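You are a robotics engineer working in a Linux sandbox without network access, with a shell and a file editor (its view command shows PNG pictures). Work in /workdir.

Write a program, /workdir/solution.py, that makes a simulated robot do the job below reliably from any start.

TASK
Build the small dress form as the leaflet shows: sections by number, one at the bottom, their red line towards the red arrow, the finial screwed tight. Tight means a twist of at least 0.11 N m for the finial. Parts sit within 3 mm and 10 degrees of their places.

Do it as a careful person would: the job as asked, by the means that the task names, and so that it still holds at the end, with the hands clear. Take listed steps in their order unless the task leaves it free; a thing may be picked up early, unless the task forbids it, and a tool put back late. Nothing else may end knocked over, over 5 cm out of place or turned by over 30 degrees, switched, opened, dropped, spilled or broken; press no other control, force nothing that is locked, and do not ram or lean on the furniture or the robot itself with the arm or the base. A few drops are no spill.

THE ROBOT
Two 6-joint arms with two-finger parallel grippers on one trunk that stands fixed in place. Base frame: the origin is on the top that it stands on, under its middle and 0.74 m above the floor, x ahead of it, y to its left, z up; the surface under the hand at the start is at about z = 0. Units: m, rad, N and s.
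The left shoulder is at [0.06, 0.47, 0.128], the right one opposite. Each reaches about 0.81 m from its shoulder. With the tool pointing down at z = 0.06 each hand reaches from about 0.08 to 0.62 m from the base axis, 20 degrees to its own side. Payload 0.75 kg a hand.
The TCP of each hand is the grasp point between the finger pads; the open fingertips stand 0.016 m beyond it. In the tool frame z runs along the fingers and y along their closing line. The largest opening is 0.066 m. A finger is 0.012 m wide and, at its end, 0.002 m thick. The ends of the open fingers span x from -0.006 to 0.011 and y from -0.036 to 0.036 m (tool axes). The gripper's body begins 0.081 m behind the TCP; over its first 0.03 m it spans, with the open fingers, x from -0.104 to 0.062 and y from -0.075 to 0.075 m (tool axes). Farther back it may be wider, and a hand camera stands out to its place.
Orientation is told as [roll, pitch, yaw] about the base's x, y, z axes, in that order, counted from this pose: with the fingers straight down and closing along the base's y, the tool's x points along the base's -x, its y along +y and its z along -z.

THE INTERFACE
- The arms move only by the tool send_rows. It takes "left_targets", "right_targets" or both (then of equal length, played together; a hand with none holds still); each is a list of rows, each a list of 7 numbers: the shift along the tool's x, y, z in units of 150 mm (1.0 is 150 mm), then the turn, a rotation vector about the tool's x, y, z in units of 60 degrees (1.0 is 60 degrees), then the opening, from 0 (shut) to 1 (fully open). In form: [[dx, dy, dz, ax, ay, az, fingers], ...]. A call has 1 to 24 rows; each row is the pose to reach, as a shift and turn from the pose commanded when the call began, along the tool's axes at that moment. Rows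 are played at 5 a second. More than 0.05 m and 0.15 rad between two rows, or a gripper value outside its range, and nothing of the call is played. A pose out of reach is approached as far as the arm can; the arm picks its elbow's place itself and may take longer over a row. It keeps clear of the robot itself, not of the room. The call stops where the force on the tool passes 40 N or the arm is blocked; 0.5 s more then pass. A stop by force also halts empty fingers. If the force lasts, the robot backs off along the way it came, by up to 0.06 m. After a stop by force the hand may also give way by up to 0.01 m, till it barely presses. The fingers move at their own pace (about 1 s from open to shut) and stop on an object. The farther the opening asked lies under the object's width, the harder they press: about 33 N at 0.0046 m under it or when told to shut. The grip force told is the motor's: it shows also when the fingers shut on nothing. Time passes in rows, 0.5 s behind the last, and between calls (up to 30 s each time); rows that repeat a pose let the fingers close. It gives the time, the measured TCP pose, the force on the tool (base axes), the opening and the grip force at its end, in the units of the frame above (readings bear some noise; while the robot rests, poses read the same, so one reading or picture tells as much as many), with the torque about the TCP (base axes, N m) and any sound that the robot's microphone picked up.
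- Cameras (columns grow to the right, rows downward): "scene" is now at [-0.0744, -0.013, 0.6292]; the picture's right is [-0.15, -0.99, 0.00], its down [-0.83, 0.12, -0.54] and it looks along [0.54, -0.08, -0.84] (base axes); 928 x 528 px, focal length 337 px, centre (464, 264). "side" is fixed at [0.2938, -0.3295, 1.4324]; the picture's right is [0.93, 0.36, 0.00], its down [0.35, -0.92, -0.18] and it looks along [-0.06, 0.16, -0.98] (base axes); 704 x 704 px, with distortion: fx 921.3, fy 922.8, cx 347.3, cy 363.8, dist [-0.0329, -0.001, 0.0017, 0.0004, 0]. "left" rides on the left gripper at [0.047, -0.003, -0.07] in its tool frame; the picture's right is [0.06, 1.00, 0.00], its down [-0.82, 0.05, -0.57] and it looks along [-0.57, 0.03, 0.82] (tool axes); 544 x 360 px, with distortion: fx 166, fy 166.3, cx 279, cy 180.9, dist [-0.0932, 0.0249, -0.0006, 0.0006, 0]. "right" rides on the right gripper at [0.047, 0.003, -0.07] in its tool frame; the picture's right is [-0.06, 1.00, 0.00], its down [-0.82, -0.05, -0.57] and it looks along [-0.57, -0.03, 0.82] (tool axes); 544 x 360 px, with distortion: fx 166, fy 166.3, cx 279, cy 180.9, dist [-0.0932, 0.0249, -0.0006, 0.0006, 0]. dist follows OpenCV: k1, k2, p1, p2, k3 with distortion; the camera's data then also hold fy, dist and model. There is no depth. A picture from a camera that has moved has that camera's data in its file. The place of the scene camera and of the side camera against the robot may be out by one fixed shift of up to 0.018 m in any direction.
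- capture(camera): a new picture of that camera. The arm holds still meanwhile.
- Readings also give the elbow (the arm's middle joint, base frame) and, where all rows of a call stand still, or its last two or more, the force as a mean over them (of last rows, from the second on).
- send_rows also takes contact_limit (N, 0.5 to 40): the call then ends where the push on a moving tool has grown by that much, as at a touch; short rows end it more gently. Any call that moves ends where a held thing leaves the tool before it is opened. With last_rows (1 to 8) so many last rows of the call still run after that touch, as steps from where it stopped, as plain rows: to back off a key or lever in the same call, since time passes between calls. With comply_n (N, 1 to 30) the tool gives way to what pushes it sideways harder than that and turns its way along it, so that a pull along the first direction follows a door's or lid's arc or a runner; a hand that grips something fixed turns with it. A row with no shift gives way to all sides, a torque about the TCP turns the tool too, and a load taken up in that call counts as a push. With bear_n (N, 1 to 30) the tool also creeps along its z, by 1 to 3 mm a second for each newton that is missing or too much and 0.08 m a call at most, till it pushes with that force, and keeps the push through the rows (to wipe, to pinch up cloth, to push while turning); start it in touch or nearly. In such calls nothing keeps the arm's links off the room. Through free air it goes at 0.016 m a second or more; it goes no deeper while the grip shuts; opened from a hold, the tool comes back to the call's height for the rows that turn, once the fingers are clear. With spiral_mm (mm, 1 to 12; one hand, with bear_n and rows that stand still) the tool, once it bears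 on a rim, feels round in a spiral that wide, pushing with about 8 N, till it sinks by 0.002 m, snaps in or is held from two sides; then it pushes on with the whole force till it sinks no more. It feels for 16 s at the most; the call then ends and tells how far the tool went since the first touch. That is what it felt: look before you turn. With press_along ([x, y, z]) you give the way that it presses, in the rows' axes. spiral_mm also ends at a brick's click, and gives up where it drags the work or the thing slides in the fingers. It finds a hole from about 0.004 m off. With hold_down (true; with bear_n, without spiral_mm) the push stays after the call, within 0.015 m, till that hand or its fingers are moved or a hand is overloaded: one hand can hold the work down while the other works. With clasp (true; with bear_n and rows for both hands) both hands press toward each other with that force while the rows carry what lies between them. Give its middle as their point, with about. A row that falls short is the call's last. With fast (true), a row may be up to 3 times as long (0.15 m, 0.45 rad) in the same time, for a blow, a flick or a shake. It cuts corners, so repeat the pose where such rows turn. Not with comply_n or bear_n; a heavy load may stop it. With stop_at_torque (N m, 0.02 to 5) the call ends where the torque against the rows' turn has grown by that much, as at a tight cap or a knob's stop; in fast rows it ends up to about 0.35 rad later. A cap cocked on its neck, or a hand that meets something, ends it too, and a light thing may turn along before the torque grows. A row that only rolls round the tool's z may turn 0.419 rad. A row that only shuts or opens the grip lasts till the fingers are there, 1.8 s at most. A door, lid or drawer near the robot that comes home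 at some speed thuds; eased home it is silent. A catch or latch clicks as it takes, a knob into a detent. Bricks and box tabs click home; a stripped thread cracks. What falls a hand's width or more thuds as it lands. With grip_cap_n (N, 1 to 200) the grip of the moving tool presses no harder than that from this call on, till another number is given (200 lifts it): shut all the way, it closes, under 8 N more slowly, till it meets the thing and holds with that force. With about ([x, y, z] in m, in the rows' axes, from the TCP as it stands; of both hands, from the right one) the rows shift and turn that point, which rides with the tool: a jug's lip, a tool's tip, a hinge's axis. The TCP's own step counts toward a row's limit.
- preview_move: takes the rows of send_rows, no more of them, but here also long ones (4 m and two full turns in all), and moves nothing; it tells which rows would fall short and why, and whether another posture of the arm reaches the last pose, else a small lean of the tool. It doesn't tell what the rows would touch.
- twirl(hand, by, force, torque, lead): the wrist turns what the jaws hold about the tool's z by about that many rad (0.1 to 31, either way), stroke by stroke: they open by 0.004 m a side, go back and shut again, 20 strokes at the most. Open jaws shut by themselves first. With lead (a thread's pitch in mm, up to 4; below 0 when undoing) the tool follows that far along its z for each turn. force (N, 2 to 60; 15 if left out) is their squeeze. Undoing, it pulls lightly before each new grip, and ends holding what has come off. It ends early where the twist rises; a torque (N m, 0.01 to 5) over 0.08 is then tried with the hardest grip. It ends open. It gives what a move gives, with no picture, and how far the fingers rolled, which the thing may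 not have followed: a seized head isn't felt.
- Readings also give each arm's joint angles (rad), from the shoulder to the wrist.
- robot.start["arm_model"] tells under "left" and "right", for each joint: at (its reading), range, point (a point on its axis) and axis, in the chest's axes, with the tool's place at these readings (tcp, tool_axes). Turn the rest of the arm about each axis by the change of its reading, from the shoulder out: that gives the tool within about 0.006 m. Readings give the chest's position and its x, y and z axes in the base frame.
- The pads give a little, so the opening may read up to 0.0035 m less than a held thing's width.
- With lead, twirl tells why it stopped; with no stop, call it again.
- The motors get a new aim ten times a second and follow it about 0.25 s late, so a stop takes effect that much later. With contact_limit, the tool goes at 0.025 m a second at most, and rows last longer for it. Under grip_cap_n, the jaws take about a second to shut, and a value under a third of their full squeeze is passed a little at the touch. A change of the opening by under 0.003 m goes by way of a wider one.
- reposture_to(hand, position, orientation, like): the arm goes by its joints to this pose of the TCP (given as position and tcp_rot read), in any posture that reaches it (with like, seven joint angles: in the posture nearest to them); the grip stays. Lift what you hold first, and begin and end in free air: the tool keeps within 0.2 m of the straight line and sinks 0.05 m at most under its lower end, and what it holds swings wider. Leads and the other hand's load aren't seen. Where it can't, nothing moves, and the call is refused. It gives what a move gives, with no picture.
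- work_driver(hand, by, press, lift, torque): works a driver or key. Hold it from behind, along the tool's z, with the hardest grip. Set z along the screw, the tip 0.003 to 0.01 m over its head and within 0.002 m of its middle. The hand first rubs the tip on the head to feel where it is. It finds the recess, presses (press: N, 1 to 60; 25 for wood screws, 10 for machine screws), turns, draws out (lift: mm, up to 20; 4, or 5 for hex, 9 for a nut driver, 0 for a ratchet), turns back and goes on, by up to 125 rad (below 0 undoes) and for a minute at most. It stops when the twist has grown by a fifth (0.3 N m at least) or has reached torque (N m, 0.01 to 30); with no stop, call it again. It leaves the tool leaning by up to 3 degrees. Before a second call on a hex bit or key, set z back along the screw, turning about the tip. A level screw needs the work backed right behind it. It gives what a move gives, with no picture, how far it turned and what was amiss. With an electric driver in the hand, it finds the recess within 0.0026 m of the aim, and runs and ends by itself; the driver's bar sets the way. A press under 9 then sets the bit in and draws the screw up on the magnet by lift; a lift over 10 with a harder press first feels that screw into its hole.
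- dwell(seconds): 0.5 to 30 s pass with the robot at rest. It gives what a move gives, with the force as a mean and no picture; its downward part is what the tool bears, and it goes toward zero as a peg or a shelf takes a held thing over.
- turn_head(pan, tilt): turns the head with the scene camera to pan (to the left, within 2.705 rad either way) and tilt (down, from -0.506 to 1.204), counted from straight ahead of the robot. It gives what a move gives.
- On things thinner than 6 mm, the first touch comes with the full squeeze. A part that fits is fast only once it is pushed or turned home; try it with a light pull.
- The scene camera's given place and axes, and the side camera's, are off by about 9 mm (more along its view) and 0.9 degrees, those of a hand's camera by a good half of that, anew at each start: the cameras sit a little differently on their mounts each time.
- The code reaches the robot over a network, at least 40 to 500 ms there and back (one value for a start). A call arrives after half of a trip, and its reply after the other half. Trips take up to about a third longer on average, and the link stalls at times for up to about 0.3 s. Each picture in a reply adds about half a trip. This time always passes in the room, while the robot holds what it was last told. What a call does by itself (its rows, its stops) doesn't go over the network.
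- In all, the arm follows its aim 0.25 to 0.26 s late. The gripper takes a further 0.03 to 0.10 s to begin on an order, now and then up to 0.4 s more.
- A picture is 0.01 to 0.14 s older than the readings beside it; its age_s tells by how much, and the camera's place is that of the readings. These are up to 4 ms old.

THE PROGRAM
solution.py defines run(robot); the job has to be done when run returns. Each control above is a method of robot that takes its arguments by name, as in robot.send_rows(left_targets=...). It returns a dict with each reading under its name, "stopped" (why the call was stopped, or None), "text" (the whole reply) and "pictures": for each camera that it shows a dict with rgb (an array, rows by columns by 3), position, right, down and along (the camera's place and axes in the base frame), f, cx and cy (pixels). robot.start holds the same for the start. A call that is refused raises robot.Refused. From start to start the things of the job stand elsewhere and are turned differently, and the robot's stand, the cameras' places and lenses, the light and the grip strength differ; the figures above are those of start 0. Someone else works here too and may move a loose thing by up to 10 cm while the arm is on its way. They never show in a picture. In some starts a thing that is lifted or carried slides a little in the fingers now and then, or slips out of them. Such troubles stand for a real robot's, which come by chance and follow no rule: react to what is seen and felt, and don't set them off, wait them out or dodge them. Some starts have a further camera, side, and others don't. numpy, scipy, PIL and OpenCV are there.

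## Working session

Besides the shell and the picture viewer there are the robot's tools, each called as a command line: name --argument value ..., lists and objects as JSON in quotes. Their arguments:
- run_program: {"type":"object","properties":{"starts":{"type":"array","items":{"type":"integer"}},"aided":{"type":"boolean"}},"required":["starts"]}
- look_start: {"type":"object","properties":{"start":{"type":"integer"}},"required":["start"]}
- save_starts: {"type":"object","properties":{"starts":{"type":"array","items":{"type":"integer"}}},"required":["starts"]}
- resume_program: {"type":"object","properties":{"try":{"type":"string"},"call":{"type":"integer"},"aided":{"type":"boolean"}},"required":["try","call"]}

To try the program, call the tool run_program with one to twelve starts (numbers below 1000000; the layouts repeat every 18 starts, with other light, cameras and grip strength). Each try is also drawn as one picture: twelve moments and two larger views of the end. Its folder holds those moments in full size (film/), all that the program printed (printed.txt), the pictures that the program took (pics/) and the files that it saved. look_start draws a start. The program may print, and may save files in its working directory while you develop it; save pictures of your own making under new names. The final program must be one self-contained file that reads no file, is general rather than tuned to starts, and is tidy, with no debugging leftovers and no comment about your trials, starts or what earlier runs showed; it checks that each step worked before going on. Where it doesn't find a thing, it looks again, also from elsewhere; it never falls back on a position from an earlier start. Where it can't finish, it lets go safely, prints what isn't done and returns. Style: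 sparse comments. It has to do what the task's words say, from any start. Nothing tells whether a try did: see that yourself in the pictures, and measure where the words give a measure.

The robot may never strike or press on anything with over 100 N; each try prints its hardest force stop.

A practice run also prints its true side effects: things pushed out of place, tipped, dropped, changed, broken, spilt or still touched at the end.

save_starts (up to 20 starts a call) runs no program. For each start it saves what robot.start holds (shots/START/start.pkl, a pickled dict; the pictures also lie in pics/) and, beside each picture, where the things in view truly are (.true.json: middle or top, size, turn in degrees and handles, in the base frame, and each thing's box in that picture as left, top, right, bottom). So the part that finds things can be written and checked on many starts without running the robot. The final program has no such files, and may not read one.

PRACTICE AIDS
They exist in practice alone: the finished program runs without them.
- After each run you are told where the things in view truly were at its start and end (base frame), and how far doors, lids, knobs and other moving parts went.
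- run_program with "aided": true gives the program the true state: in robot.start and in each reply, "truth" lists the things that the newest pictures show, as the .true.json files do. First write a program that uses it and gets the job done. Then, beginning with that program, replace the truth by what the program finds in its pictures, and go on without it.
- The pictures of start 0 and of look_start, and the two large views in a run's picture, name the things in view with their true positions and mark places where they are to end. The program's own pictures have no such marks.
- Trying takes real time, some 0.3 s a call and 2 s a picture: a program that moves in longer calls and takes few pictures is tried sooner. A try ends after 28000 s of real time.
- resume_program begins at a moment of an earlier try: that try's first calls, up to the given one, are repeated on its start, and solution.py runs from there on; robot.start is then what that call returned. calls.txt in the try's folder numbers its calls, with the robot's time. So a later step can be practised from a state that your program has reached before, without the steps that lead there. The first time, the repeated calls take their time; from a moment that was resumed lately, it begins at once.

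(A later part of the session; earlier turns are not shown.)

```bash
cd /workdir; cat >> geo.py <<'EOF'
J6=[0,1,3,4,5,6]
class Kin:
    def __init__(s,m,chest=(0,0,0.128)):
        s.q0=np.array(m['at'])[J6]; s.lim=np.array(m['range'])[J6]
        s.pt=np.array(m['point'])[J6]+chest; s.ax=np.array(m['axis'])[J6]; s.ax/=np.linalg.norm(s.ax,axis=1)[:,None]
        s.tcp=np.array(m['tcp'])+chest; s.R=Rot.from_matrix(np.array(m['tool_axes']).T).as_matrix()
    def fk(s,q):
        R,t=np.eye(3),np.zeros(3); P,A=[],[]
        for i in range(6):
            p,a=R@s.pt[i]+t,R@s.ax[i]; P.append(p);A.append(a)
            M=cv2.Rodrigues(a*(q[i]-s.q0[i]))[0]
            R,t=M@R,M@(t-p)+p
        return R@s.tcp+t,R@s.R,np.array(P),np.array(A)
EOF
cat > t2.py <<'EOF'
from geo import *
np.set_printoptions(precision=1,suppress=True,linewidth=200)
F=pickle.load(open('fit4.pkl','rb')); S=pickle.load(open('shots/2/start.pkl','rb'))
for h in ('right','left'):
    K=Kin(S['arm_model'][h]); rows=[];ys=[];info=[]
    for c,sc,P,R,H,r,p0,R0_ in F:
        if c!=h or sc<0.8: continue
        q=np.array(r[h+'_joint angles'])[J6]; tp,tR,pt,ax=K.fk(q)
        J=np.c_[np.cross(ax,p0-pt),ax].T
        ms=[(pt[2],0.9,2),(pt[4],0.6,4),(pt[5],0.7,6)]
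        tau=np.array([sum(np.cross(c_-pt[j],[0,0,-9.8*m])@ax[j] for c_,m,k in ms if j<k) for j in range(6)])
        M=np.zeros((6,6));M[:3,:3]=tR;M[3:,3:]=tR
        A=np.c_[J*0.03,M*([.004]*3+[.01]*3),np.eye(6)[:,:3]*0.001,(J*tau)[:,1:5]*0.005]
        rows.append(A); ys.append(np.r_[P-p0,Rot.from_matrix(R@R0_.T).as_rotvec()])
        Jt=np.c_[np.cross(ax,tp-pt),ax]
        info.append(((tp-r[h+'_position'])*1e3,np.round(Jt@np.r_[r[h+'_force'],r[h+'_torque']],2)))
    W=np.array([1/0.0005]*3+[1/0.003]*3)
    A=np.vstack([a*W[:,None] for a in rows]);y=np.hstack([a*W for a in ys])
    x=np.linalg.solve(A.T@A+np.eye(A.shape[1]),A.T@y)
    print(h,'joint',np.degrees(x[:6]*.03),'mount',x[6:9]*4,np.degrees(x[9:12]*.01),'base',x[12:15],'sag',x[15:]*5)
    for a,b,i in zip(rows,ys,info):
        e=b-a@x; print(e[:3]*1e3,np.degrees(e[3:]),i[0],i[1].tolist())
EOF
python3 t2.py
```

```text
right joint [-0.6 -0.2 -0.   1.8 -0.5  1.4] mount [ 5.6  4.7 -4.5] [ 0.1 -0.4  0.1] base [ 0.2 -1.3 -0.7] sag [-0.   0.6 -0.1 -2.2]
[-0.1 -0.1 -0.2] [ 0.1 -0.  -0.1] [ 0.2 -0.   0.2] [-0.17, 0.14, 0.1, -0.01, -0.03, 0.02]
[-0.8  1.   0.3] [-0.2 -0.2 -0.1] [ 0.4  0.1 -0.1] [0.13, 0.2, -2.19, 0.06, -1.46, 0.01]
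[0.5 0.1 0.1] [-0.   0.1  0. ] [-0.1 -0.4 -0.4] [0.13, -1.02, -1.18, 0.18, 0.13, 0.01]
[ 0.5 -0.1  0.1] [0.  0.1 0. ] [-0.  -0.5 -0. ] [0.26, -0.78, -1.15, 0.07, 0.03, -0.04]
[0.6 0.1 0.1] [-0.1  0.1  0. ] [ 0.4 -0.2  0.3] [-0.14, -0.72, -1.27, -0.16, -0.13, -0.02]
[ 0.3 -0.1  0.4] [ 0.   0.1 -0. ] [ 0.3 -0.4  0. ] [-0.07, 0.75, 2.88, -0.04, 1.41, -0.05]
[ 0.4 -0.2 -0.6] [0.1 0.2 0. ] [-0.2 -0.3 -0.1] [-0.14, -0.5, 0.02, -0.22, 0.47, -0.07]
[-0.5 -0.6 -0.2] [ 0.2 -0.1  0. ] [-0.7 -0.1  0.1] [0.04, -0.28, 0.0, -0.01, 0.06, 0.01]
[-1.   0.1 -0.2] [ 0.1 -0.2  0. ] [ 0.2 -0.1 -0.7] [-0.15, -0.22, -0.02, 0.01, 0.18, 0.03]
[ 0.  -0.5  0. ] [ 0.1 -0.  -0. ] [0.  0.  0.5] [0.19, 1.1, 3.02, 0.12, 2.23, -0.08]
[-0.3 -0.1 -0.2] [ 0.  -0.   0.1] [-0.1  0.1  0.4] [0.06, 1.42, 3.92, 0.07, 3.3, -0.02]
[ 0.3 -0.2  0.5] [ 0.1  0.1 -0.1] [ 0.5 -0.  -0.8] [-0.15, 0.12, 0.94, -0.03, 1.51, 0.0]
[ 0.   0.1 -0.4] [0.1 0.  0.1] [ 0.2  0.2 -0.4] [-0.78, -0.29, -4.09, 0.12, -2.93, -0.0]
[-0.7 -0.1 -0.4] [-0. -0. -0.] [-0.2 -0.1 -0.2] [0.29, -1.61, -1.28, 0.18, 0.12, -0.06]
[0.7 0.2 0.7] [-0.1  0.2 -0. ] [-0.2  0.   0.1] [-0.14, 1.45, 1.08, 0.0, -0.41, -0.0]
left joint [-0.   0.9 -0.2 -0.5  0.9  0.2] mount [-0.9  2.3  4.2] [ 0.3 -0.6 -0.1] base [ 1.6 -1.1  2.3] sag [-1.3 -0.9  0.7 -0.8]
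[ 0.3 -0.3  0.8] [ 0.1 -0.1 -0.1] [-0.3 -0.2  0.2] [0.03, 0.03, -2.71, -0.03, -1.31, 0.04]
[ 0.2 -1.9 -0.3] [ 0.2 -0.1 -0. ] [-0.3 -0.5 -0.2] [-0.0, 1.55, 3.6, -0.06, 1.56, 0.05]
[ 0.5  1.6 -0.3] [-0.3  0.   0. ] [ 0.1  0.1 -0.5] [-0.4, 1.66, 3.96, -0.09, 2.89, -0.05]
[ 0.   1.3 -0.1] [-0.2  0.   0. ] [-0.3 -0.5 -0.1] [-0.43, -1.74, -1.32, -0.08, -0.06, -0.03]
[ 0.3 -1.  -0.5] [ 0.1  0.2 -0.1] [ 0.1 -0.1  0.4] [-0.2, -1.47, -1.61, 0.49, -0.04, -0.07]
[-1.   0.2  0.6] [ 0.1 -0.1 -0. ] [-0.4 -0.3 -0.2] [-0.1, -1.59, -1.27, 0.6, 0.36, 0.07]
[ 0.  -1.1 -0.1] [ 0.1 -0.1  0.1] [-0.1 -0.1 -0.2] [-0.19, 0.09, -3.0, 0.01, -2.32, -0.0]
[-0.1  0.4  0.4] [-0.  -0.1 -0.1] [ 0.2 -0.1  0.3] [-0.11, -0.97, -1.03, 0.05, 0.16, 0.05]
[0.3 0.6 0.2] [-0.1  0.1  0. ] [-0.1 -0.  -0.2] [-0.25, 0.64, 2.91, 0.01, 1.38, 0.03]
```

```bash
cd /workdir
mkdir -p src; cat > build.py <<'EOF'
import sys,re
# build.py [final] files...
args=sys.argv[1:]; final=args[0]=='final'
if final: args=args[1:]
txt='\n\n'.join(open(f'src/{a}.py').read().strip('\n')+'\n' for a in args)
if final: txt=''.join(l for l in txt.splitlines(True) if not l.rstrip().endswith('#D'))
import os
open(os.environ.get('OUT','solution.py'),'w').write(txt)
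compile(txt,'s','exec')
EOF
cat > src/base.py <<'EOF'
"""Builds the dress form: pole, spacer, sections one to seven, neck piece, finial.

All places are in the board's frame: origin on the table under the board's middle, x ahead, z up.
The grid on the board calibrates the cameras and, through them, the arms.
"""
import itertools

import cv2
import numpy as np
from scipy import ndimage
from scipy.spatial.transform import Rotation

X, Y, Z = np.eye(3)
DEG = np.pi / 180
DOWN = np.diag([-1.0, 1.0, -1.0])
MAT = 0.009
BOARD = np.array([0.14, 0.43])
GRID = 0.05


class Trouble(Exception):
    """A step did not work."""


def rot(vector):
    return Rotation.from_rotvec(vector).as_matrix()


def rotvec(matrix):
    return Rotation.from_matrix(matrix).as_rotvec()


def norm(v):
    return np.linalg.norm(v, axis=-1)


def unit(v):
    return v / np.maximum(norm(v), 1e-12)[..., None]


def dot(a, b):
    return (a * b).sum(-1)


def wrap(value, period=2 * np.pi):
    return (value + period / 2) % period - period / 2


class Pose:
    def __init__(self, p=(0, 0, 0), R=np.eye(3)):
        self.p, self.R = np.array(p, float), np.array(R, float)

    def __matmul__(self, other):
        return Pose(self(other.p), self.R @ other.R)

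    def __call__(self, points):
        return np.asarray(points) @ self.R.T + self.p

    def __add__(self, step):
        """Shifted by three numbers, and turned about its own origin by three more."""
        return Pose(self.p + step[:3], rot(step[3:]) @ self.R if len(step) > 3 else self.R)

    def __sub__(self, other):
        return np.r_[self.p - other.p, rotvec(self.R @ other.R.T)]

    @property
    def inv(self):
        return Pose(-self.p @ self.R, self.R.T)

    @property
    def yaw(self):
        return np.arctan2(self.R[1, 0], self.R[0, 0])

    @property
    def tilt(self):
        return np.arccos(np.clip(self.R[2, 2], -1, 1))


def upright(p, yaw=0.0):
    return Pose(p, rot(Z * yaw))


def tool(p, heading, lean=0.0):
    """A hand pose whose fingers point down, swung towards the heading by the lean."""
    return Pose(p, rot(Z * heading) @ rot(-Y * lean) @ DOWN)


class View:
    """A picture with its camera."""

    def __init__(self, picture):
        self.rgb = np.asarray(picture['rgb'])[..., :3].astype(np.float32)
        axes = np.array([picture['right'], picture['down'], picture['along']]).T
        self.told = Pose(picture['position'], rot(rotvec(axes)))
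        self.pose = self.told
        self.focal = np.array([picture['f'], picture.get('fy', picture['f'])])
        self.centre = np.array([picture['cx'], picture['cy']]) - 0.5
        self.dist = np.array(picture.get('dist', np.zeros(5)), float)
        self.hidden = np.zeros(self.rgb.shape[:2], bool)

    def distortion(self, x, y):
        k1, k2, p1, p2, k3 = self.dist
        r = np.minimum(x * x + y * y, 6)
        return (1 + r * (k1 + r * (k2 + r * k3)),
                2 * p1 * x * y + p2 * (r + 2 * x * x), p1 * (r + 2 * y * y) + 2 * p2 * x * y)

    def project(self, points):
        q = (points - self.pose.p) @ self.pose.R
        depth = np.maximum(q[..., 2], 0.1 * norm(q) + 1e-9)
        x, y = q[..., 0] / depth, q[..., 1] / depth
        gain, dx, dy = self.distortion(x, y)
        return np.stack([x * gain + dx, y * gain + dy], -1) * self.focal + self.centre

    def rays(self, pixels):
        """Directions in the camera's axes."""
        u, v = np.moveaxis((pixels - self.centre) / self.focal, -1, 0)
        x, y = u, v
        for _ in range(24):
            gain, dx, dy = self.distortion(x, y)
            x, y = (x + (u - dx) / gain) / 2, (y + (v - dy) / gain) / 2
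        return np.stack([x, y, np.ones_like(x)], -1)

    def on_level(self, pixels, height):
        rays = self.rays(np.asarray(pixels, float)) @ self.pose.R.T
        return self.pose.p + rays * ((height - self.pose.p[2]) / np.minimum(rays[..., 2], -1e-3))[..., None]

    def green(self):
        r, g, b = cv2.split(cv2.GaussianBlur(self.rgb, (0, 0), 1.0))
        mask = (g > 1.16 * r + 2) & (g > 0.98 * b) & (g > 25)
        return cv2.morphologyEx(mask.astype(np.uint8), cv2.MORPH_CLOSE, np.ones((5, 5), np.uint8))


def grid_points(view):
    """Rays to the mat's lines, the axis that each line fixes, metres per pixel across it, and a weight."""
    mat = cv2.erode(view.green(), np.ones((7, 7), np.uint8), borderValue=0)
    gy, gx = np.gradient(cv2.GaussianBlur(np.log(view.rgb.mean(2) + 10), (0, 0), 1.1))
    (xy, xx), yy = np.gradient(gx), np.gradient(gy, axis=0)
    curve = np.hypot((xx - yy) / 2, xy) - (xx + yy) / 2
    on = (mat > 0) & (curve > 0.008)
    angle = 0.5 * np.arctan2(2 * xy[on], (xx - yy)[on]) + np.pi / 2
    across = np.c_[np.cos(angle), np.sin(angle)]
    offset = across * (0.8 * dot(np.c_[gx[on], gy[on]], across) / curve[on])[:, None]
    pixels = np.argwhere(on)[:, ::-1] + offset
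    places = view.on_level(pixels, MAT)
    along = np.abs(view.on_level(pixels + across[:, ::-1] * [1, -1], MAT) - places)[:, :2]
    axis = along.argmin(1)
    scale = np.abs(view.on_level(pixels + across, MAT) - places)[np.arange(len(axis)), axis] + 1e-5
    keep = ((np.abs(offset).max(1, initial=0) < 0.52) & (along.min(1, initial=1) < 0.4 * scale) & (scale < 0.004)
            & (norm(places - view.pose.p) < max(0.5, 1.5 * view.pose.p[2])))
    return view.rays(pixels[keep]), axis[keep], scale[keep], np.minimum(curve[on][keep] / 0.02, 1)


def fit_grid(view, search=0.0):
    """The camera's pose from the mat's grid, with its information matrix, or None."""
    rays, axis, scale, weight = grid_points(view)
    if min(np.sum(axis == 0), np.sum(axis == 1)) < 30:
        return None
    origin = np.array([GRID / 2, 0])
    index = np.arange(len(axis))

    def refine(pose):
        for width in (5, 4, 3, 2, 1.5, 1, 1, 0.7, 0.7):
            way = rays @ pose.R.T
            way = way * ((MAT - pose.p[2]) / np.minimum(way[:, 2], -1e-3))[:, None]
            miss = wrap((pose.p + way)[index, axis] - origin[axis], GRID) / scale
            normal = np.eye(3)[axis] - np.outer(way[index, axis] / way[:, 2], Z)
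            slope = np.c_[normal, np.cross(way, normal)] / scale[:, None]
            trust = weight / (1 + (miss / width) ** 2) ** 2
            information = slope.T @ (slope * trust[:, None])
            pose = pose + np.linalg.solve(information + np.diag([1e4] * 3 + [1e2] * 3), -slope.T @ (trust * miss))
        return weight[np.abs(miss) < 0.8].sum() / weight.sum(), pose, information

    starts = [view.pose]
    if search:
        some = np.argsort(scale)[:len(axis) * 4 // 5:max(1, len(axis) // 400)]
        turns = rot(list(itertools.product(np.arange(-search, search + 1e-6, 2 * DEG), repeat=3))) @ view.pose.R
        way = np.einsum('kij,nj->kni', turns, rays[some])
        run = np.where(axis[some] == 0, way[..., 0], way[..., 1]) / np.maximum(-way[..., 2], 1e-3)
        found = []
        for rise in np.linspace(-0.016, 0.016, 5):
            place = run * (view.pose.p[2] + rise - MAT) + (view.pose.p[:2] - origin)[axis[some]]
            phase = (np.exp(2j * np.pi / GRID * place) * weight[some]) @ np.eye(2)[axis[some]]
            strength = np.abs(phase).sum(1)
            for k in np.argsort(-strength)[:2]:
                shift = np.r_[-np.angle(phase[k]) * GRID / (2 * np.pi), rise]
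                found.append((strength[k], Pose(view.pose.p + shift, turns[k])))
        starts += [pose for _, pose in sorted(found, key=lambda f: -f[0])[:4]]
    share, pose, information = max(map(refine, starts), key=lambda f: f[0])
    pose.p[:2] = view.pose.p[:2] + wrap(pose.p[:2] - view.pose.p[:2], GRID)
    return (pose, information) if share > 0.65 else None


def find_board(view):
    """The pose of the robot's base in the board's frame, as the view shows it."""
    count, labels, stats, _ = cv2.connectedComponentsWithStats(view.green())
    best = None
    for k in range(1, count):
        if stats[k, cv2.CC_STAT_AREA] < 3000:
            continue
        places = view.on_level(np.argwhere(labels == k)[::3, ::-1], MAT)[:, :2]
        middle, size, angle = cv2.minAreaRect(places.astype(np.float32))
        if size[0] > size[1]:
            size, angle = size[::-1], angle + 90
        error = norm(np.array(size) - 2 * BOARD)
        if error < 0.1 and (best is None or error < best[0]):
            best = error, upright([*middle, 0], wrap(angle * DEG, np.pi)).inv
    return best and best[1]
EOF
cat > t3.py <<'EOF'
exec(open('src/base.py').read())
import pickle,json
np.set_printoptions(precision=1,suppress=True,linewidth=200)
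for s in range(18):
    d=pickle.load(open(f'shots/{s}/start.pkl','rb'))
    T={t['name']:t for t in json.load(open(f'shots/{s}/pics/000_scene.true.json'))['things']}
    B=Pose([*T['dress form kit board']['centre'][:2],0]).inv
    v=View(d['pictures']['scene']); b=find_board(v)
    o=[s, None if b is None else (b-B)*[1e3,1e3,1e3,57,57,57]]
    for c in ('scene','left','right'):
        v=View(d['pictures'][c]); v.pose=B@v.told
        f=fit_grid(v,8*DEG if c!='scene' else 4*DEG)
        o.append(None if f is None else (f[0]-v.pose)*[1e3,1e3,1e3,57,57,57])
    print(*o)
EOF
python3 t3.py
```

```text
0 [14.9 -9.8  0.   0.   0.   0.6] [ 8.5 -1.1 -1.  -0.4 -0.3  0.2] [8.2 5.9 3.3 0.7 1.9 0.8] [11.6 -2.8 -2.   0.9  3.5 -2.5]
1 [-35.4  -3.    0.    0.    0.   -0.8] [ -8.1  -5.8 -10.1   0.2   1.4  -0.6] [ 3.5  7.   6.1 -0.5  3.3  2.9] [ 0.7 -5.6 -1.1  2.7  3.1 -1.5]
2 [-3.3 14.2  0.   0.   0.  -0.9] [ -3.7 -11.2  -2.7   1.4  -0.1  -0.2] [ 3.8  2.7 -3.5  0.4 -0.2  0.4] [-4.8  3.6  5.1  1.3  0.8 -1.7]
3 [ 14.5 -10.1   0.    0.    0.    1.5] [ 5.8  1.3 15.  -0.7  0.1  1.1] [ 7.   2.1  4.   4.  -1.5 -1.1] [-10.5   3.4   5.4   3.4  -1.   -1. ]
4 [-14.7  -2.5   0.    0.    0.    0.3] [ -7.2  -6.2 -12.    0.2   0.1   0.4] [ 4.4 -5.3 -7.8  3.2 -1.6 -2. ] [ 15.7  -8.1 -15.9  -1.2  -1.4   5. ]
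5 [  3.8 -22.4   0.    0.    0.    0.2] [ 11.1 -16.9  -3.9  -0.2   0.4   0. ] [-4.6 -0.3  8.9  1.   0.3  1.7] [-0.4  1.4 -2.1 -0.3 -1.8  1. ]
6 [-21.8 -16.6   0.    0.    0.    0. ] [ 6.9  2.3 -4.2 -1.1 -0.1 -0.3] [ 5.3 -2.4 -1.2  3.9 -2.1 -0.9] [ 4.2  4.7 -6.6 -1.2 -1.4 -2.9]
7 [-14.1 -28.5   0.    0.    0.    0.6] [ -8.8 -11.4   3.4  -0.8   0.6   0.1] [ 4.2  4.8 -1.   2.6 -1.9 -4.2] [-10.5  -3.9   0.2  -3.   -2.4   1.6]
8 [-25.8   4.3   0.    0.    0.   -0.8] [  6.5  -2.6 -29.6   0.5   0.5  -0.6] [-6.4 -1.  -0.2 -5.2  1.7  2. ] [ 9.1  6.3 -3.6 -0.1  1.2 -2.7]
9 [21.8 -1.3  0.   0.   0.   0.4] [ 1.9  6.7 11.  -0.3 -0.6  0.1] [  2.1  -5.3 -10.2  -3.   -0.4   2.6] [  9.6 -10.8  -2.6  -0.1   3.   -1.4]
10 [-18.6   4.1   0.    0.    0.    0.3] [ 3.5 -4.3 -9.2  0.5 -0.6  0.5] [-2.  -2.7  1.1  1.  -0.2  2.5] [-2.2 -7.5  4.3  0.2  3.3 -1.8]
11 [-22.1  -4.5   0.    0.    0.   -0.6] [ 9.6  1.4 -7.8 -0.2  0.2 -0.7] [  5.2 -10.6  -5.5   1.4  -3.9   0.8] [ -4.8   3.9 -15.9   0.5  -2.    0. ]
12 [-3.8  1.9  0.   0.   0.   0.7] [ 7.3  2.4 18.5 -0.   1.5  0.7] [-0.5  6.6  3.9  0.1 -0.1 -2.4] [-6.7  3.9  2.8  2.6 -0.8  1.7]
13 None None [ 5.  11.2  5.1 -1.5  2.8 -1.5] [-4.1  2.6 -0.9 -0.5  0.  -1.1]
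14 [-4.7 -0.   0.   0.   0.  -1.3] [-7.7 -3.6  9.7  0.2  0.3 -1.1] [ 6.5  5.3 -1.8 -1.8  1.2 -1.1] [-1.9 -3.6 20.1  0.2  2.3  1.2]
15 [ -1.7 -18.2   0.    0.    0.    1.4] [  6.  -16.1  -6.8  -0.1   0.3   1.2] [10.9  0.9  1.9  0.7  1.8  2.2] [ 1.5  2.   1.9  0.5 -1.1  1.7]
16 [-7.7  9.2  0.   0.   0.  -0.4] [  7.5   9.1 -19.5   0.1   0.3  -0.3] [ 2.6 10.7  3.  -1.8  2.8 -1.3] [-4.6 -2.5 17.   0.8  1.9 -0.5]
17 [-12.9   3.8   0.    0.    0.   -0.2] [-9.3  5.8 -6.5 -0.1  0.  -0.2] [ 9.9 -4.1 -9.   0.3 -1.1 -0.5] [-2.5  6.9  5.7  0.8  0.4 -1.4]
```

save_starts --starts '[18,19,20,21,22,23,24,25,26,27,28,29,30,31,32,33,34,35,36,37]'

```text
shots/18: start.pkl, pics/000_scene.true.json, pics/000_right.true.json, pics/000_left.true.json, pics/000_side.true.json
shots/19: start.pkl, pics/000_scene.true.json, pics/000_right.true.json, pics/000_left.true.json, pics/000_side.true.json
shots/20: start.pkl, pics/000_scene.true.json, pics/000_right.true.json, pics/000_left.true.json, pics/000_side.true.json
shots/21: start.pkl, pics/000_scene.true.json, pics/000_right.true.json, pics/000_left.true.json, pics/000_side.true.json
shots/22: start.pkl, pics/000_scene.true.json, pics/000_right.true.json, pics/000_left.true.json, pics/000_side.true.json
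shots/23: start.pkl, pics/000_scene.true.json, pics/000_right.true.json, pics/000_left.true.json, pics/000_side.true.json
shots/24: start.pkl, pics/000_scene.true.json, pics/000_right.true.json, pics/000_left.true.json, pics/000_side.true.json
shots/25: start.pkl, pics/000_scene.true.json, pics/000_right.true.json, pics/000_left.true.json, pics/000_side.true.json
shots/26: start.pkl, pics/000_scene.true.json, pics/000_right.true.json, pics/000_left.true.json, pics/000_side.true.json
shots/27: start.pkl, pics/000_scene.true.json, pics/000_right.true.json, pics/000_left.true.json, pics/000_side.true.json
shots/28: start.pkl, pics/000_scene.true.json, pics/000_right.true.json, pics/000_left.true.json, pics/000_side.true.json
shots/29: start.pkl, pics/000_scene.true.json, pics/000_right.true.json, pics/000_left.true.json, pics/000_side.true.json
shots/30: start.pkl, pics/000_scene.true.json, pics/000_right.true.json, pics/000_left.true.json, pics/000_side.true.json
shots/31: start.pkl, pics/000_scene.true.json, pics/000_right.true.json, pics/000_left.true.json, pics/000_side.true.json
shots/32: start.pkl, pics/000_scene.true.json, pics/000_right.true.json, pics/000_left.true.json, pics/000_side.true.json
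shots/33: start.pkl, pics/000_scene.true.json, pics/000_right.true.json, pics/000_left.true.json, pics/000_side.true.json
shots/34: start.pkl, pics/000_scene.true.json, pics/000_right.true.json, pics/000_left.true.json, pics/000_side.true.json
shots/35: start.pkl, pics/000_scene.true.json, pics/000_right.true.json, pics/000_left.true.json, pics/000_side.true.json
shots/36: start.pkl, pics/000_scene.true.json, pics/000_right.true.json, pics/000_left.true.json, pics/000_side.true.json
shots/37: start.pkl, pics/000_scene.true.json, pics/000_right.true.json, pics/000_left.true.json, pics/000_side.true.json
```

```bash
cd /workdir; python3 -c "
import cv2,numpy as np,json
ims=[]
for s in range(6,36):
    a=cv2.resize(cv2.imread(f'shots/{s}/pics/000_scene.png')[100:440,150:790],None,fx=.48,fy=.48,interpolation=cv2.INTER_AREA); cv2.putText(a,str(s),(3,14),0,.5,(0,255,255)); ims.append(a)
cv2.imwrite('v/a.png',np.vstack([np.hstack(ims[i:i+5]) for i in range(0,30,5)]))
for s in (0,18,36,1,19,37):
    print(s,[(t['centre'],t['yaw']) for t in json.load(open(f'shots/{s}/pics/000_scene.true.json'))['things'][:3]])
"
```

```text
0 [([0.147, -0.269, 0.02], -94.0), ([0.353, -0.309, 0.02], -165.0), ([0.188, 0.165, 0.019], -109.0)]
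18 [([0.147, -0.269, 0.02], -94.0), ([0.353, -0.309, 0.02], -165.0), ([0.188, 0.165, 0.019], -109.0)]
36 [([0.147, -0.269, 0.02], -94.0), ([0.352, -0.309, 0.02], -165.0), ([0.188, 0.165, 0.019], -109.0)]
1 [([0.449, -0.227, 0.015], 92.0), ([0.297, -0.266, 0.02], 78.0), ([0.242, 0.19, 0.02], -36.0)]
19 [([0.449, -0.227, 0.015], 92.0), ([0.297, -0.266, 0.02], 78.0), ([0.242, 0.19, 0.02], -36.0)]
37 [([0.449, -0.227, 0.015], 92.0), ([0.297, -0.267, 0.02], 78.0), ([0.242, 0.19, 0.02], -36.0)]
```

View /workdir/v/a.png

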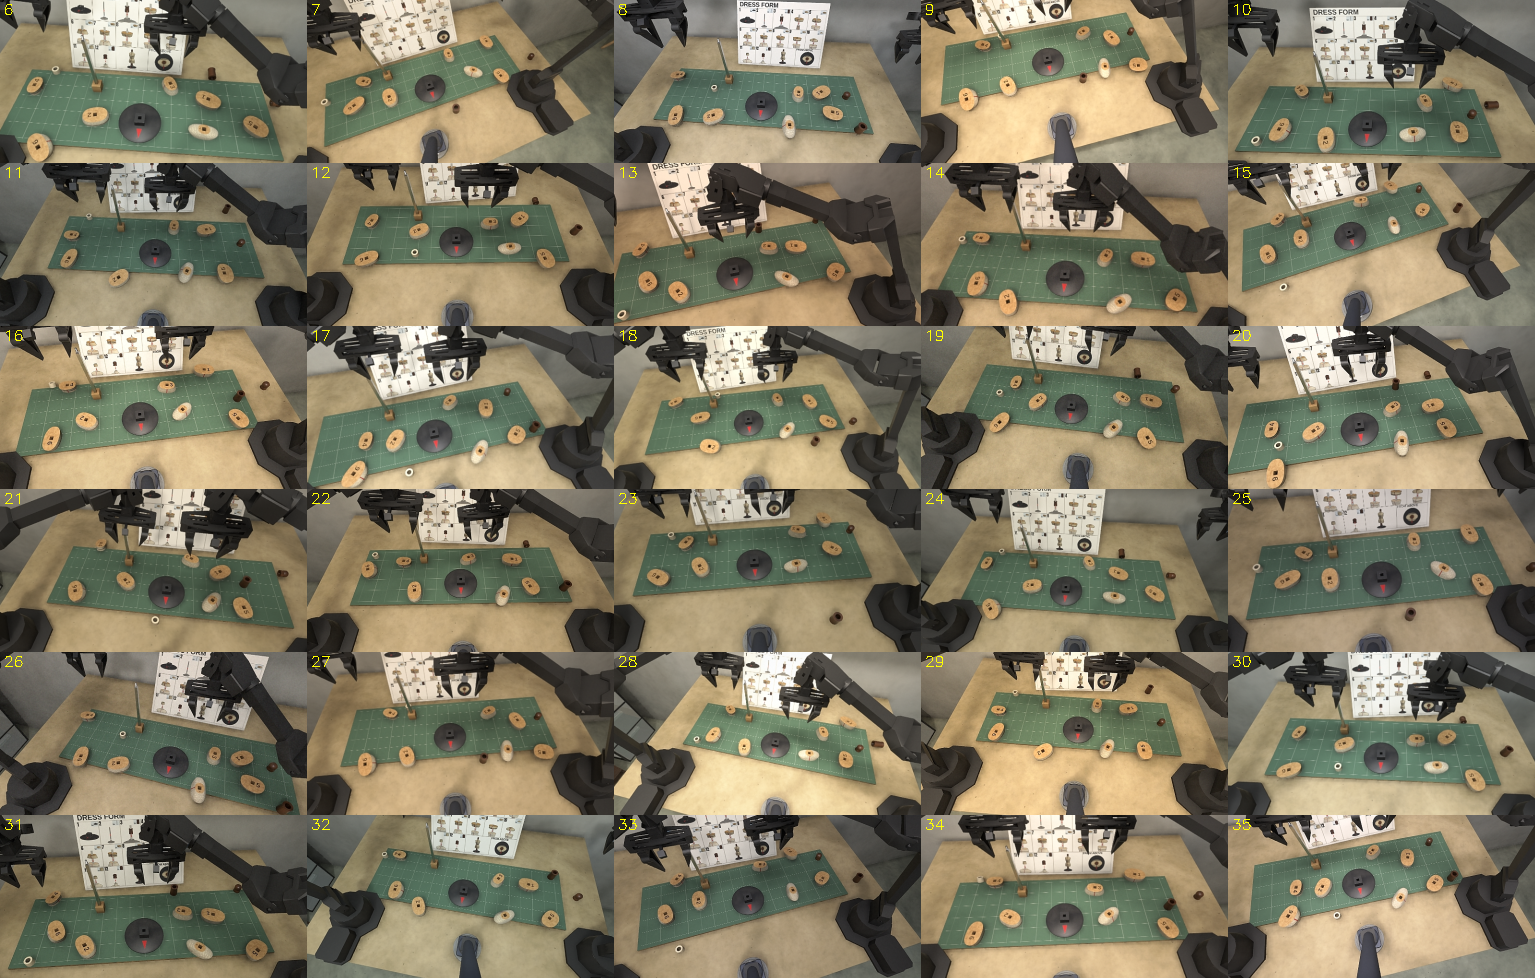

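```bash
cd /workdir; python3 - <<'EOF'
s=open('src/base.py').read()
a=s.index("    def green(self):"); b=s.index("def grid_points")
s=s[:a].rstrip()+"\n\n\n"+s[b:]
s=s.replace('''    """A picture with its camera."""

    def __init__(self, picture):
        self.rgb = np.asarray(picture['rgb'])[..., :3].astype(np.float32)
''','''    """A picture with its camera; the colours are balanced on the green mat."""

    def __init__(self, picture, gains=1.0):
        self.raw = np.asarray(picture['rgb'])[..., :3].astype(np.float32)
        smooth = cv2.GaussianBlur(self.raw, (0, 0), 1.0)
        green = (np.log(smooth + 8) @ [-1.2, 2, -0.8] > 0.33) & (smooth[..., 1] > 25)
        self.green = cv2.morphologyEx(green.astype(np.uint8), cv2.MORPH_CLOSE, np.ones((5, 5), np.uint8))
        self.gains = MAT_COLOUR / np.median(smooth[green], axis=0) if green.sum() > 12000 else gains
        self.rgb = (self.raw * self.gains).astype(np.float32)
''')
s=s.replace("GRID = 0.05\n","GRID = 0.05\nMAT_COLOUR = np.array([80.0, 120.0, 95.0])\n").replace("view.green()","view.green")
a=s.index("def find_board")
s=s[:a]+'''def fit_board(view):
    """As fit_grid, for a camera that may be out by a whole square: the board's outline settles which."""
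    fit = fit_grid(view, 8 * DEG)
    if fit is None:
        return None
    guess, view.pose = view.pose, fit[0]
    lit = view.rgb[::3, ::3].max(2) > 60
    places = view.on_level(np.argwhere(lit)[:, ::-1] * 3, MAT)[:, :2]
    green = view.green[::3, ::3][lit] > 0

    def misfit(shift):
        inside = (np.abs(places + shift[:2]) < BOARD).all(1)
        return np.sum(inside != green) + 4 * (norm(fit[0].p + shift - guess.p) / 0.02) ** 2

    shifts = [np.array([i, j, 0]) * GRID for i in (-1, 0, 1) for j in (-1, 0, 1)]
    return fit[0] + min(shifts, key=misfit), fit[1]


def find_board(view):
    """The rough pose of the robot's base in the board's frame, or None."""
    green = cv2.morphologyEx(view.green, cv2.MORPH_OPEN, np.ones((5, 5), np.uint8))
    labels, count = ndimage.label(cv2.dilate(green, np.ones((25, 25), np.uint8)))
    found = []
    for k in range(1, count + 1):
        places = view.on_level(np.argwhere((labels == k) & (green > 0))[::3, ::-1], MAT)[:, :2]
        middle, size, angle = cv2.minAreaRect(places.astype(np.float32))
        if size[0] > size[1]:
            size, angle = size[::-1], angle + 90
        found.append((norm(np.array(size) - 2 * BOARD), upright([*middle, 0], wrap(angle * DEG, np.pi)).inv))
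    error, base = min(found, key=lambda f: f[0], default=(1, None))
    return base if error < 0.12 else None
'''
open('src/base.py','w').write(s)
EOF
cat > t3.py <<'EOF'
exec(open('src/base.py').read())
import pickle,json
np.set_printoptions(precision=0,suppress=True,linewidth=200)
for s in range(38):
    d=pickle.load(open(f'shots/{s}/start.pkl','rb'))
    T={t['name']:t for t in json.load(open(f'shots/{s}/pics/000_scene.true.json'))['things']}
    B=Pose([*T['dress form kit board']['centre'][:2],0]).inv
    v=View(d['pictures']['scene']); b=find_board(v)
    o=[s, None if b is None else (b-B)[:2]*1e3]
    for c in ('scene','left','right'):
        v=View(d['pictures'][c]); v.pose=b@v.told
        f=fit_board(v)
        o.append(None if f is None else (f[0]-B@v.told)[:3]*1e3)
    print(*o)
EOF
python3 t3.py | paste - - 
cat > src/arm.py <<'EOF'
OPEN = 0.066


class Arm:
    """One arm: its kinematics, its calibration against the board, and its moves."""

    def __init__(self, robot, name, base):
        self.robot, self.name, self.base = robot, name, base
        self.side = 1 if name == 'left' else -1
        model = robot.start['arm_model'][name]
        shoulder, elbow, wrist, tcp = np.array([model['point'][k] for k in (1, 3, 5)] + [model['tcp']])
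        self.shoulder = base(shoulder + robot.start['chest position'])
        self.lengths = norm(elbow - shoulder), norm(wrist - elbow), norm(tcp - wrist)
        self.limits = np.array(model['range'])[[0, 1, 3, 4, 5, 6]]
        outward = unit((wrist - shoulder) * [1, 1, 0])
        self.crook = np.arctan2((elbow - shoulder) @ outward, (elbow - shoulder)[2]) - model['at'][1]
        self.take(robot.start)
        self.aim = self.read
        self.opening = 1.0
        self.mount = self.read.inv @ base @ View(robot.start['pictures'][name]).told
        self.evidence = np.eye(self.sensitivity(self.read, self.read.p).shape[1])
        self.moments = np.zeros(len(self.evidence))
        self.errors = np.zeros(len(self.evidence))
        self.local = self.read.p, np.zeros(6)
        self.gains = 1.0

    def take(self, reply):
        get = lambda key: np.array(reply[f'{self.name}_{key}'], float)
        self.read = self.base @ Pose(get('position'), Rotation.from_euler('xyz', get('tcp_rot')).as_matrix() @ DOWN)
        self.force, self.torque, self.gap = get('force'), get('torque'), float(get('finger_gap'))
        self.reply = reply

    def chain(self, q):
        """Elbow, wrist, TCP, the forearm's axes and the tool's axes, for one or many joint sets."""
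        q = np.asarray(q)
        upper = Rotation.from_euler('ZY', np.stack([q[..., 0], q[..., 1] + self.crook], -1))
        fore = Rotation.from_euler('ZY', np.stack([q[..., 0], q[..., 1] + q[..., 2]], -1))
        hand = fore * Rotation.from_euler('ZYZ', q[..., 3:])
        elbow = self.shoulder + upper.apply(Z * self.lengths[0])
        wrist = elbow + fore.apply(Z * self.lengths[1])
        return elbow, wrist, wrist + hand.apply(Z * self.lengths[2]), fore.as_matrix(), hand.as_matrix()

    def joints(self, pose):
        a, b, c = self.lengths
        way = pose.p - c * pose.R[:, 2] - self.shoulder
        bend = np.arccos(np.clip((way @ way - a * a - b * b) / (2 * a * b), -1, 1))
        rise = np.arctan2(norm(way[:2]), way[2]) - np.arctan2(b * np.sin(bend), a + b * np.cos(bend))
        heading = np.arctan2(way[1], way[0])
        m = (rot(Z * heading) @ rot(Y * (rise + bend))).T @ pose.R
        return np.array([heading, rise - self.crook, bend + self.crook, np.arctan2(m[1, 2], m[0, 2]),
                         np.arccos(np.clip(m[2, 2], -1, 1)), np.arctan2(m[2, 1], -m[2, 0])])

    def slack(self, pose):
        """How far the joints stay from their ends and from straight, in radians, at a true pose."""
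        q = self.joints(self.reading_for(pose))
        return min((q - self.limits[:, 0]).min(), (self.limits[:, 1] - q).min(), q[2] - self.crook - 0.25, q[4] - 0.2)

    def axes(self, q):
        elbow, wrist, _, fore, hand = self.chain(q)
        bend = fore @ rot(Z * q[3])[:, 1]
        return (np.array([self.shoulder, self.shoulder, elbow, wrist, wrist, wrist]),
                np.array([Z, fore[:, 1], fore[:, 1], fore[:, 2], bend, hand[:, 2]]))

    def sensitivity(self, read, point):
        """How the camera's mount, the base, joint offsets and sag each shift and turn a point of the hand."""
        at, axes = self.axes(self.joints(read))
        jacobian = np.c_[np.cross(axes, point - at), axes].T
        masses = (at[2], 0.9, 2), (at[3], 0.6, 3), ((at[3] + read.p) / 2, 0.7, 5)
        load = sum(dot(np.cross(c - at, -9.8 * m * Z), axes) * (np.arange(6) < n) for c, m, n in masses)
        return np.c_[np.kron(np.diag([0.004, 0.007]), read.R), np.eye(6)[:, :3] * [0.02, 0.02, 0.0005],
                     0.035 * jacobian, 0.004 * (jacobian * load)[:, 1:5]]

    def true_for(self, read):
        place, rest = self.local
        near = np.exp(-(norm(read.p - place) / 0.15) ** 2)
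        return read + (self.sensitivity(read, read.p)[:, 6:] @ self.errors[6:] + near * rest)

    def reading_for(self, pose):
        read = pose
        for _ in range(2):
            read = read + (pose - self.true_for(read))
        return read

    @property
    def pose(self):
        return self.true_for(self.read)

    @property
    def eye(self):
        """The camera in the tool's frame."""
        return self.mount + self.errors[:6] * np.repeat([0.004, 0.007], 3)

    def look(self, picture=None, rough=False):
        """A view from the hand; where it shows the grid, the calibration learns from it."""
        view = View(picture or self.robot.capture(camera=self.name)['pictures'][self.name], self.gains)
        self.gains = view.gains
        self.read = self.base @ view.told @ self.mount.inv
        self.local = self.read.p, np.zeros(6)
        view.pose = self.pose @ self.eye
        fit = fit_board(view) if rough else fit_grid(view, 2 * DEG)
        view.fitted = fit is not None and (rough or norm(fit[0].p - view.pose.p) < 0.015)
        if view.fitted:
            blur = np.linalg.inv(fit[1] + np.eye(6))
            play = np.diag([0.0007] * 3 + [0.003] * 3) ** 2
            slope = self.sensitivity(self.read, (self.read @ self.mount).p)
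            weighted = slope.T @ np.linalg.inv(blur + play)
            surprise = fit[0] - self.pose @ self.eye
            self.moments += weighted @ (surprise + slope @ self.errors)
            self.evidence += weighted @ slope
            self.errors = np.linalg.solve(self.evidence, self.moments)
            rest = play @ np.linalg.solve(blur + play, fit[0] - self.pose @ self.eye)
            self.local = self.read.p, (self.pose @ self.eye + rest) @ self.eye.inv - self.pose
            note(self.name, 'look', fmt(surprise), 'rest', fmt(rest))  #D
        view.pose = self.pose @ self.eye
        keep_view(self.name, view, self, fit)  #D
        return view

    def send(self, aims, **options):
        """Plays commanded poses; False where the robot stopped early."""
        for first in range(0, len(aims), 24):
            batch = aims[first:first + 24]
            steps = [self.aim.inv @ aim for aim in batch]
            rows = [[*map(float, np.r_[s.p / 0.15, rotvec(s.R) / (60 * DEG)]), self.opening] for s in steps]
            self.take(self.robot.send_rows(**{f'{self.name}_targets': rows}, **options))
            self.aim = batch[-1]
            keep_move(self, options)  #D
            if self.reply['stopped']:
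                self.aim = self.read
                return False
        return True

    def shift(self, step, speed=0.15, rest=0, **options):
        """Moves the commanded pose by a shift and, where given, a turn."""
        step = np.r_[step, np.zeros(6 - len(step))]
        count = int(max(norm(step[:3]) / (0.2 * speed), norm(step[3:]) / 0.14)) + 1
        aims = [self.aim + step * (k + 1) / count for k in range(count)]
        return self.send(aims + aims[-1:] * rest, **options)

    def line(self, pose, speed=0.15, rest=0, **options):
        return self.shift(self.reading_for(pose) - self.aim, speed, rest, **options)

    def sweep(self, route, pace=1.0):
        """Moves through joint sets."""
        q = np.vstack([np.linspace(a, b, 200) for a, b in zip(route, route[1:])])
        _, _, places, _, axes = self.chain(q)
        turns = norm(rotvec(axes[1:] @ axes[:-1].transpose(0, 2, 1)))
        cost = np.r_[0, np.cumsum(np.maximum(norm(np.diff(places, axis=0)) / 0.04, turns / 0.12))] / pace
        marks = np.searchsorted(cost, np.linspace(0, cost[-1], int(cost[-1]) + 2)[1:] - 1e-9)
        return self.send([Pose(places[k], axes[k]) for k in [*marks, -1]])

    def grip(self, width, **options):
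        self.opening = float(np.clip(width / OPEN, 0, 1))
        self.send([self.aim] * 2, **options)
EOF
cat > src/dbg.py <<'EOF'
import pickle, time
LOG = {'views': [], 'moves': []}
TRUTH = {}
CLOCK = [0, 0]
def fmt(d):
    d = np.asarray(d, float)
    return '[' + ' '.join('%.1f' % x for x in d[:3] * 1e3) + (' | ' + ' '.join('%.1f' % x for x in d[3:] / DEG) if len(d) > 3 else '') + ']'
def fp(p):
    return 'None' if p is None else fmt(p.p) + ' yaw %.1f tilt %.1f' % (p.yaw / DEG, p.tilt / DEG)
def note(*a):
    print('%4d %5.0fs v%d' % (CLOCK[1], CLOCK[0], len(LOG['views'])), *a)
def truth(name):
    k = [n for n in TRUTH if name in n]
    if not k: return None
    t = TRUTH[k[0]]; b = TRUTH['dress form kit board']
    W = upright([*b['centre'][:2], 0], (b['yaw'] + 90) * DEG).inv
    P = W @ upright(t['centre'], t['yaw'] * DEG); P.t = t['tilt']
    return P
def ft(name):
    t = truth(name)
    return '' if t is None else '(true %s yaw %.0f tilt %d)' % (fmt(t.p), t.yaw / DEG, t.t)
class Spy:
    def __init__(s, robot):
        s.r = robot; s.start = robot.start; s.Refused = robot.Refused; s.see(robot.start)
    def see(s, r):
        for t in r.get('truth') or []: TRUTH[t['name']] = t
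        if 'clock' in r: CLOCK[0] = r['clock']
    def __getattr__(s, n):
        def f(**k):
            CLOCK[1] += 1
            r = getattr(s.r, n)(**k); s.see(r)
            extra = [l for l in r['text'].split('\n') if not l.startswith(('clock', 'left_', 'right_', 'chest', 'head', 'taken', 'left joints', 'right joints'))]
            if extra: note('   >>', n, {a: b for a, b in k.items() if 'targets' not in a}, ' / '.join(extra))
            return r
        return f
def keep_view(name, view, arm=None, fit=None):
    d = dict(name=name, call=CLOCK[1], png=cv2.imencode('.png', view.raw.astype(np.uint8))[1], pose=(view.pose.p, view.pose.R), focal=view.focal, centre=view.centre, dist=view.dist, gains=view.gains, truth=dict(TRUTH),
             fit=fit and (fit[0].p, fit[0].R, fit[1]))
    if arm: d.update(read=(arm.read.p, arm.read.R), aim=(arm.aim.p, arm.aim.R), tcp=(arm.pose.p, arm.pose.R), eye=(arm.eye.p, arm.eye.R), mount=(arm.mount.p, arm.mount.R), gap=arm.gap, force=arm.force, torque=arm.torque, base=(arm.base.p, arm.base.R))
    LOG['views'].append(d)
def keep_move(arm, options):
    LOG['moves'].append(dict(name=arm.name, call=CLOCK[1], t=CLOCK[0], read=(arm.read.p, arm.read.R), aim=(arm.aim.p, arm.aim.R), q=arm.joints(arm.read), qa=arm.joints(arm.aim), force=arm.force, torque=arm.torque, gap=arm.gap, options=options))
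def state(arm, *a):
    note(arm.name, *a, 'at', fmt(arm.pose.p), 'lag', fmt(arm.read - arm.aim), 'F', arm.force, 'T', arm.torque, 'gap %.1f' % (arm.gap * 1e3))
def dump():
    pickle.dump(LOG, open('log.pkl', 'wb'))
EOF
cat > src/x0.py <<'EOF'
def setup(robot):
    robot.turn_head(pan=0.0, tilt=1.0)
    v = View(robot.capture(camera='scene')['pictures']['scene'])
    base = find_board(v); v.pose = base @ v.told; v.pose = fit_board(v)[0]; keep_view('scene', v)
    arms = [Arm(robot, n, base) for n in ('left', 'right')]
    for a in arms:
        a.look(robot.start['pictures'][a.name], rough=True)
    return v.pose, arms
def go(a, pose): a.sweep([a.joints(a.aim), a.joints(a.reading_for(pose))])
def settle(a, pose, n=4):
    for _ in range(n):
        e = pose - a.pose
        if norm(e[:3]) < 0.0007: break
        a.shift(e)
    state(a, 'settled', fmt(pose - a.pose))
def calib(a):
    s = a.side
    for p, h, l in (((-0.05, 0.32, 0.2), 0, 0), ((-0.03, 0.3, 0.12), 190, 0), ((-0.03, 0.3, 0.12), -70, 0), ((-0.07, 0.2, 0.12), 90, 45), ((-0.09, 0.03, 0.12), 90, 0), ((-0.07, 0.05, 0.27), 90, 30), ((-0.05, 0.32, 0.15), 90, 0)):
        go(a, tool(np.array(p) * [1, s, 1], -s * h * DEG, l * DEG)); a.look(rough=True)
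    note('errors', a.errors.round(2), 'mount sd', np.sqrt(np.diag(np.linalg.inv(a.evidence)))[:3] * 4)
def scene(robot, pose):
    v = View(robot.capture(camera='scene')['pictures']['scene']); v.pose = pose
    f = fit_grid(v)
    if f: v.pose = f[0]
    keep_view('scene', v); return v
def run(robot):
    try: main(Spy(robot))
    finally: dump()
EOF
cat > src/x1.py <<'EOF'
def main(robot):
    sp, (L, R) = setup(robot)
    go(R, tool((-0.05, -0.32, 0.2), 0))
    calib(L); calib(R)
    scene(robot, sp)
    # profile
    go(R, tool((-0.07, -0.06, 0.085), 0)); R.look()
    go(L, tool((-0.05, 0.09, 0.14), -90 * DEG, 50 * DEG)); L.look()
    go(L, tool((-0.05, 0.09, 0.19), -90 * DEG, 50 * DEG)); L.look()
    go(R, tool((-0.05, -0.06, 0.085), -90 * DEG)); R.look(); L.look()
    go(L, tool((-0.05, 0.32, 0.15), -90 * DEG))
    # parts
    for n in 'thigh belly rib shoulder spacer finial hip waist bust neck'.split():
        t = truth(n); a = L if t.p[1] > 0 else R
        h = -a.side * 60 * DEG
        for hh, lean, back in ((h + wrap(t.yaw - h, np.pi), 0, -0.02), (h + wrap(t.yaw + np.pi / 2 - h, np.pi), 20, 0.03)):
            t = truth(n)
            p = tool(t.p * [1, 1, 0] + [-back * np.cos(hh), -back * np.sin(hh), 0.075], hh, lean * DEG)
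            if a.slack(p) > 0.05:
                go(a, p + Z * 0.03); go(a, p); a.look(); note(n, ft(n))
    # friction steps
    go(R, tool((-0.05, 0, 0.33), 90 * DEG, 55 * DEG))
    for ax in (-Z, Z, X, -X, Y, -Y, -Z):
        p0 = R.read
        for k in range(5):
            R.shift(ax * 0.002, rest=0); note('step', ax, fmt(R.read - p0), ((R.joints(R.aim) - R.joints(R.read)) * 1e3).round(0), R.force)
    R.take(robot.dwell(seconds=3)); note('dwell', fmt(R.read - p0))
EOF
python3 build.py base dbg arm x0 x1
```

```text
0 [14. -9.] [ 8. -1. -1.] [8. 6. 3.] [12. -3. -2.]	1 [-37.  -5.] [ -8.  -6. -10.] [4. 7. 6.] [ 0. -6. -1.]
2 [-3. 14.] [ -4. -11.  -3.] [ 4.  3. -4.] [-5.  4.  5.]	3 [ 14. -10.] [ 6.  1. 15.] [7. 2. 4.] [-10.   3.   5.]
4 [-15.  -3.] [ -6.  -6. -12.] [ 4. -5. -8.] [ 16.  -8. -16.]	5 [  4. -22.] [ 12. -17.  -4.] [-4. -0.  9.] [-0.  1. -2.]
6 [  2. -17.] [ 7.  2. -4.] [ 5. -2. -1.] [ 4.  5. -7.]	7 [-16. -27.] [ -8. -11.   4.] [ 4.  5. -1.] [-10.  -4.   0.]
8 [-20.   5.] [  6.  -3. -30.] [-7. -1. -0.] [ 9.  6. -4.]	9 [20. -0.] [ 2.  7. 11.] [  2.  -5. -10.] [  9. -11.  -3.]
10 [6. 4.] [ 4. -4. -9.] [-4. -4.  0.] [-2. -7.  4.]	11 [ 2. -4.] [10.  1. -8.] [  5. -11.  -5.] [ -5.   4. -16.]
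12 [-4.  2.] [ 8.  3. 19.] [0. 6. 4.] [-7.  4.  3.]	13 [-12. -12.] [-2. -7. -1.] [ 5. 11.  5.] [-4.  3. -1.]
14 [-6. -1.] [-5. -3. 11.] [ 7.  5. -2.] [-2. -4. 20.]	15 [ -2. -17.] [  6. -16.  -7.] [11.  1.  2.] [2. 2. 2.]
16 [-8.  9.] [  9.   9. -19.] [ 3. 11.  3.] [-5. -3. 17.]	17 [-14.   4.] [-9.  6. -6.] [10. -4. -9.] [-2.  7.  6.]
18 [-33. -11.] [-17.  -7.   1.] [  6.   3. -10.] [14. -4.  0.]	19 [-15.  -3.] [-8. -0. -2.] [3. 1. 8.] [-7. -5.  9.]
20 [-30.  13.] [ -6.   5. -19.] [ 8. -2. -5.] [-1. -3.  6.]	21 [-6. 11.] [ 2.  5. -2.] [-1.  2. -1.] [-14.  10.   6.]
22 [-7. 23.] [-3. 14. -2.] [2. 5. 1.] [ 2. -5.  1.]	23 [-6. -4.] [-10.   1. -14.] [ 3. -4.  5.] [ 0. -0. -2.]
24 [-7. -2.] [-3. -6.  4.] [ 8.  4. -2.] [ 4. 10. -5.]	25 [0. 8.] [-6.  5.  2.] [ 7.  5. -8.] [-10.  -3.   6.]
26 [-23.   7.] [-15.  -5. -11.] [-8.  7.  6.] [-7. -4.  1.]	27 [22. 11.] [14.  2. -6.] [ 2. -3.  2.] [ 8. -6. -4.]
28 [-16.  -4.] [-10.  -3.   3.] [13.  1. -5.] [ 1. -5. 17.]	29 [ -7. -11.] [-13.   2.   0.] [ 1. -9. -2.] [-12.   8.   1.]
30 [14. -9.] [  7. -16.  -1.] [0. 8. 4.] [-7.  3.  2.]	31 [-9.  4.] [ 2.  7. -6.] [-6.  8. 11.] [  2.  -7. -10.]
32 [-8.  2.] [-12.   4.  18.] [-1.  4.  9.] [0. 1. 6.]	33 [15. -1.] [22. 12. 12.] [9. 3. 5.] [-0.  1. -3.]
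34 [-21. -11.] [-11. -10.  -1.] [4. 1. 0.] [1. 3. 4.]	35 [13.  1.] [18. -4. -9.] [-4. -3.  7.] [-5.  3.  1.]
36 [ -1. -14.] [ 10. -15.  -9.] [11.  2. -5.] [9. 1. 1.]	37 [-1.  1.] [ 7.  1. -6.] [10.  8. 14.] [ 3. -2.  3.]
```

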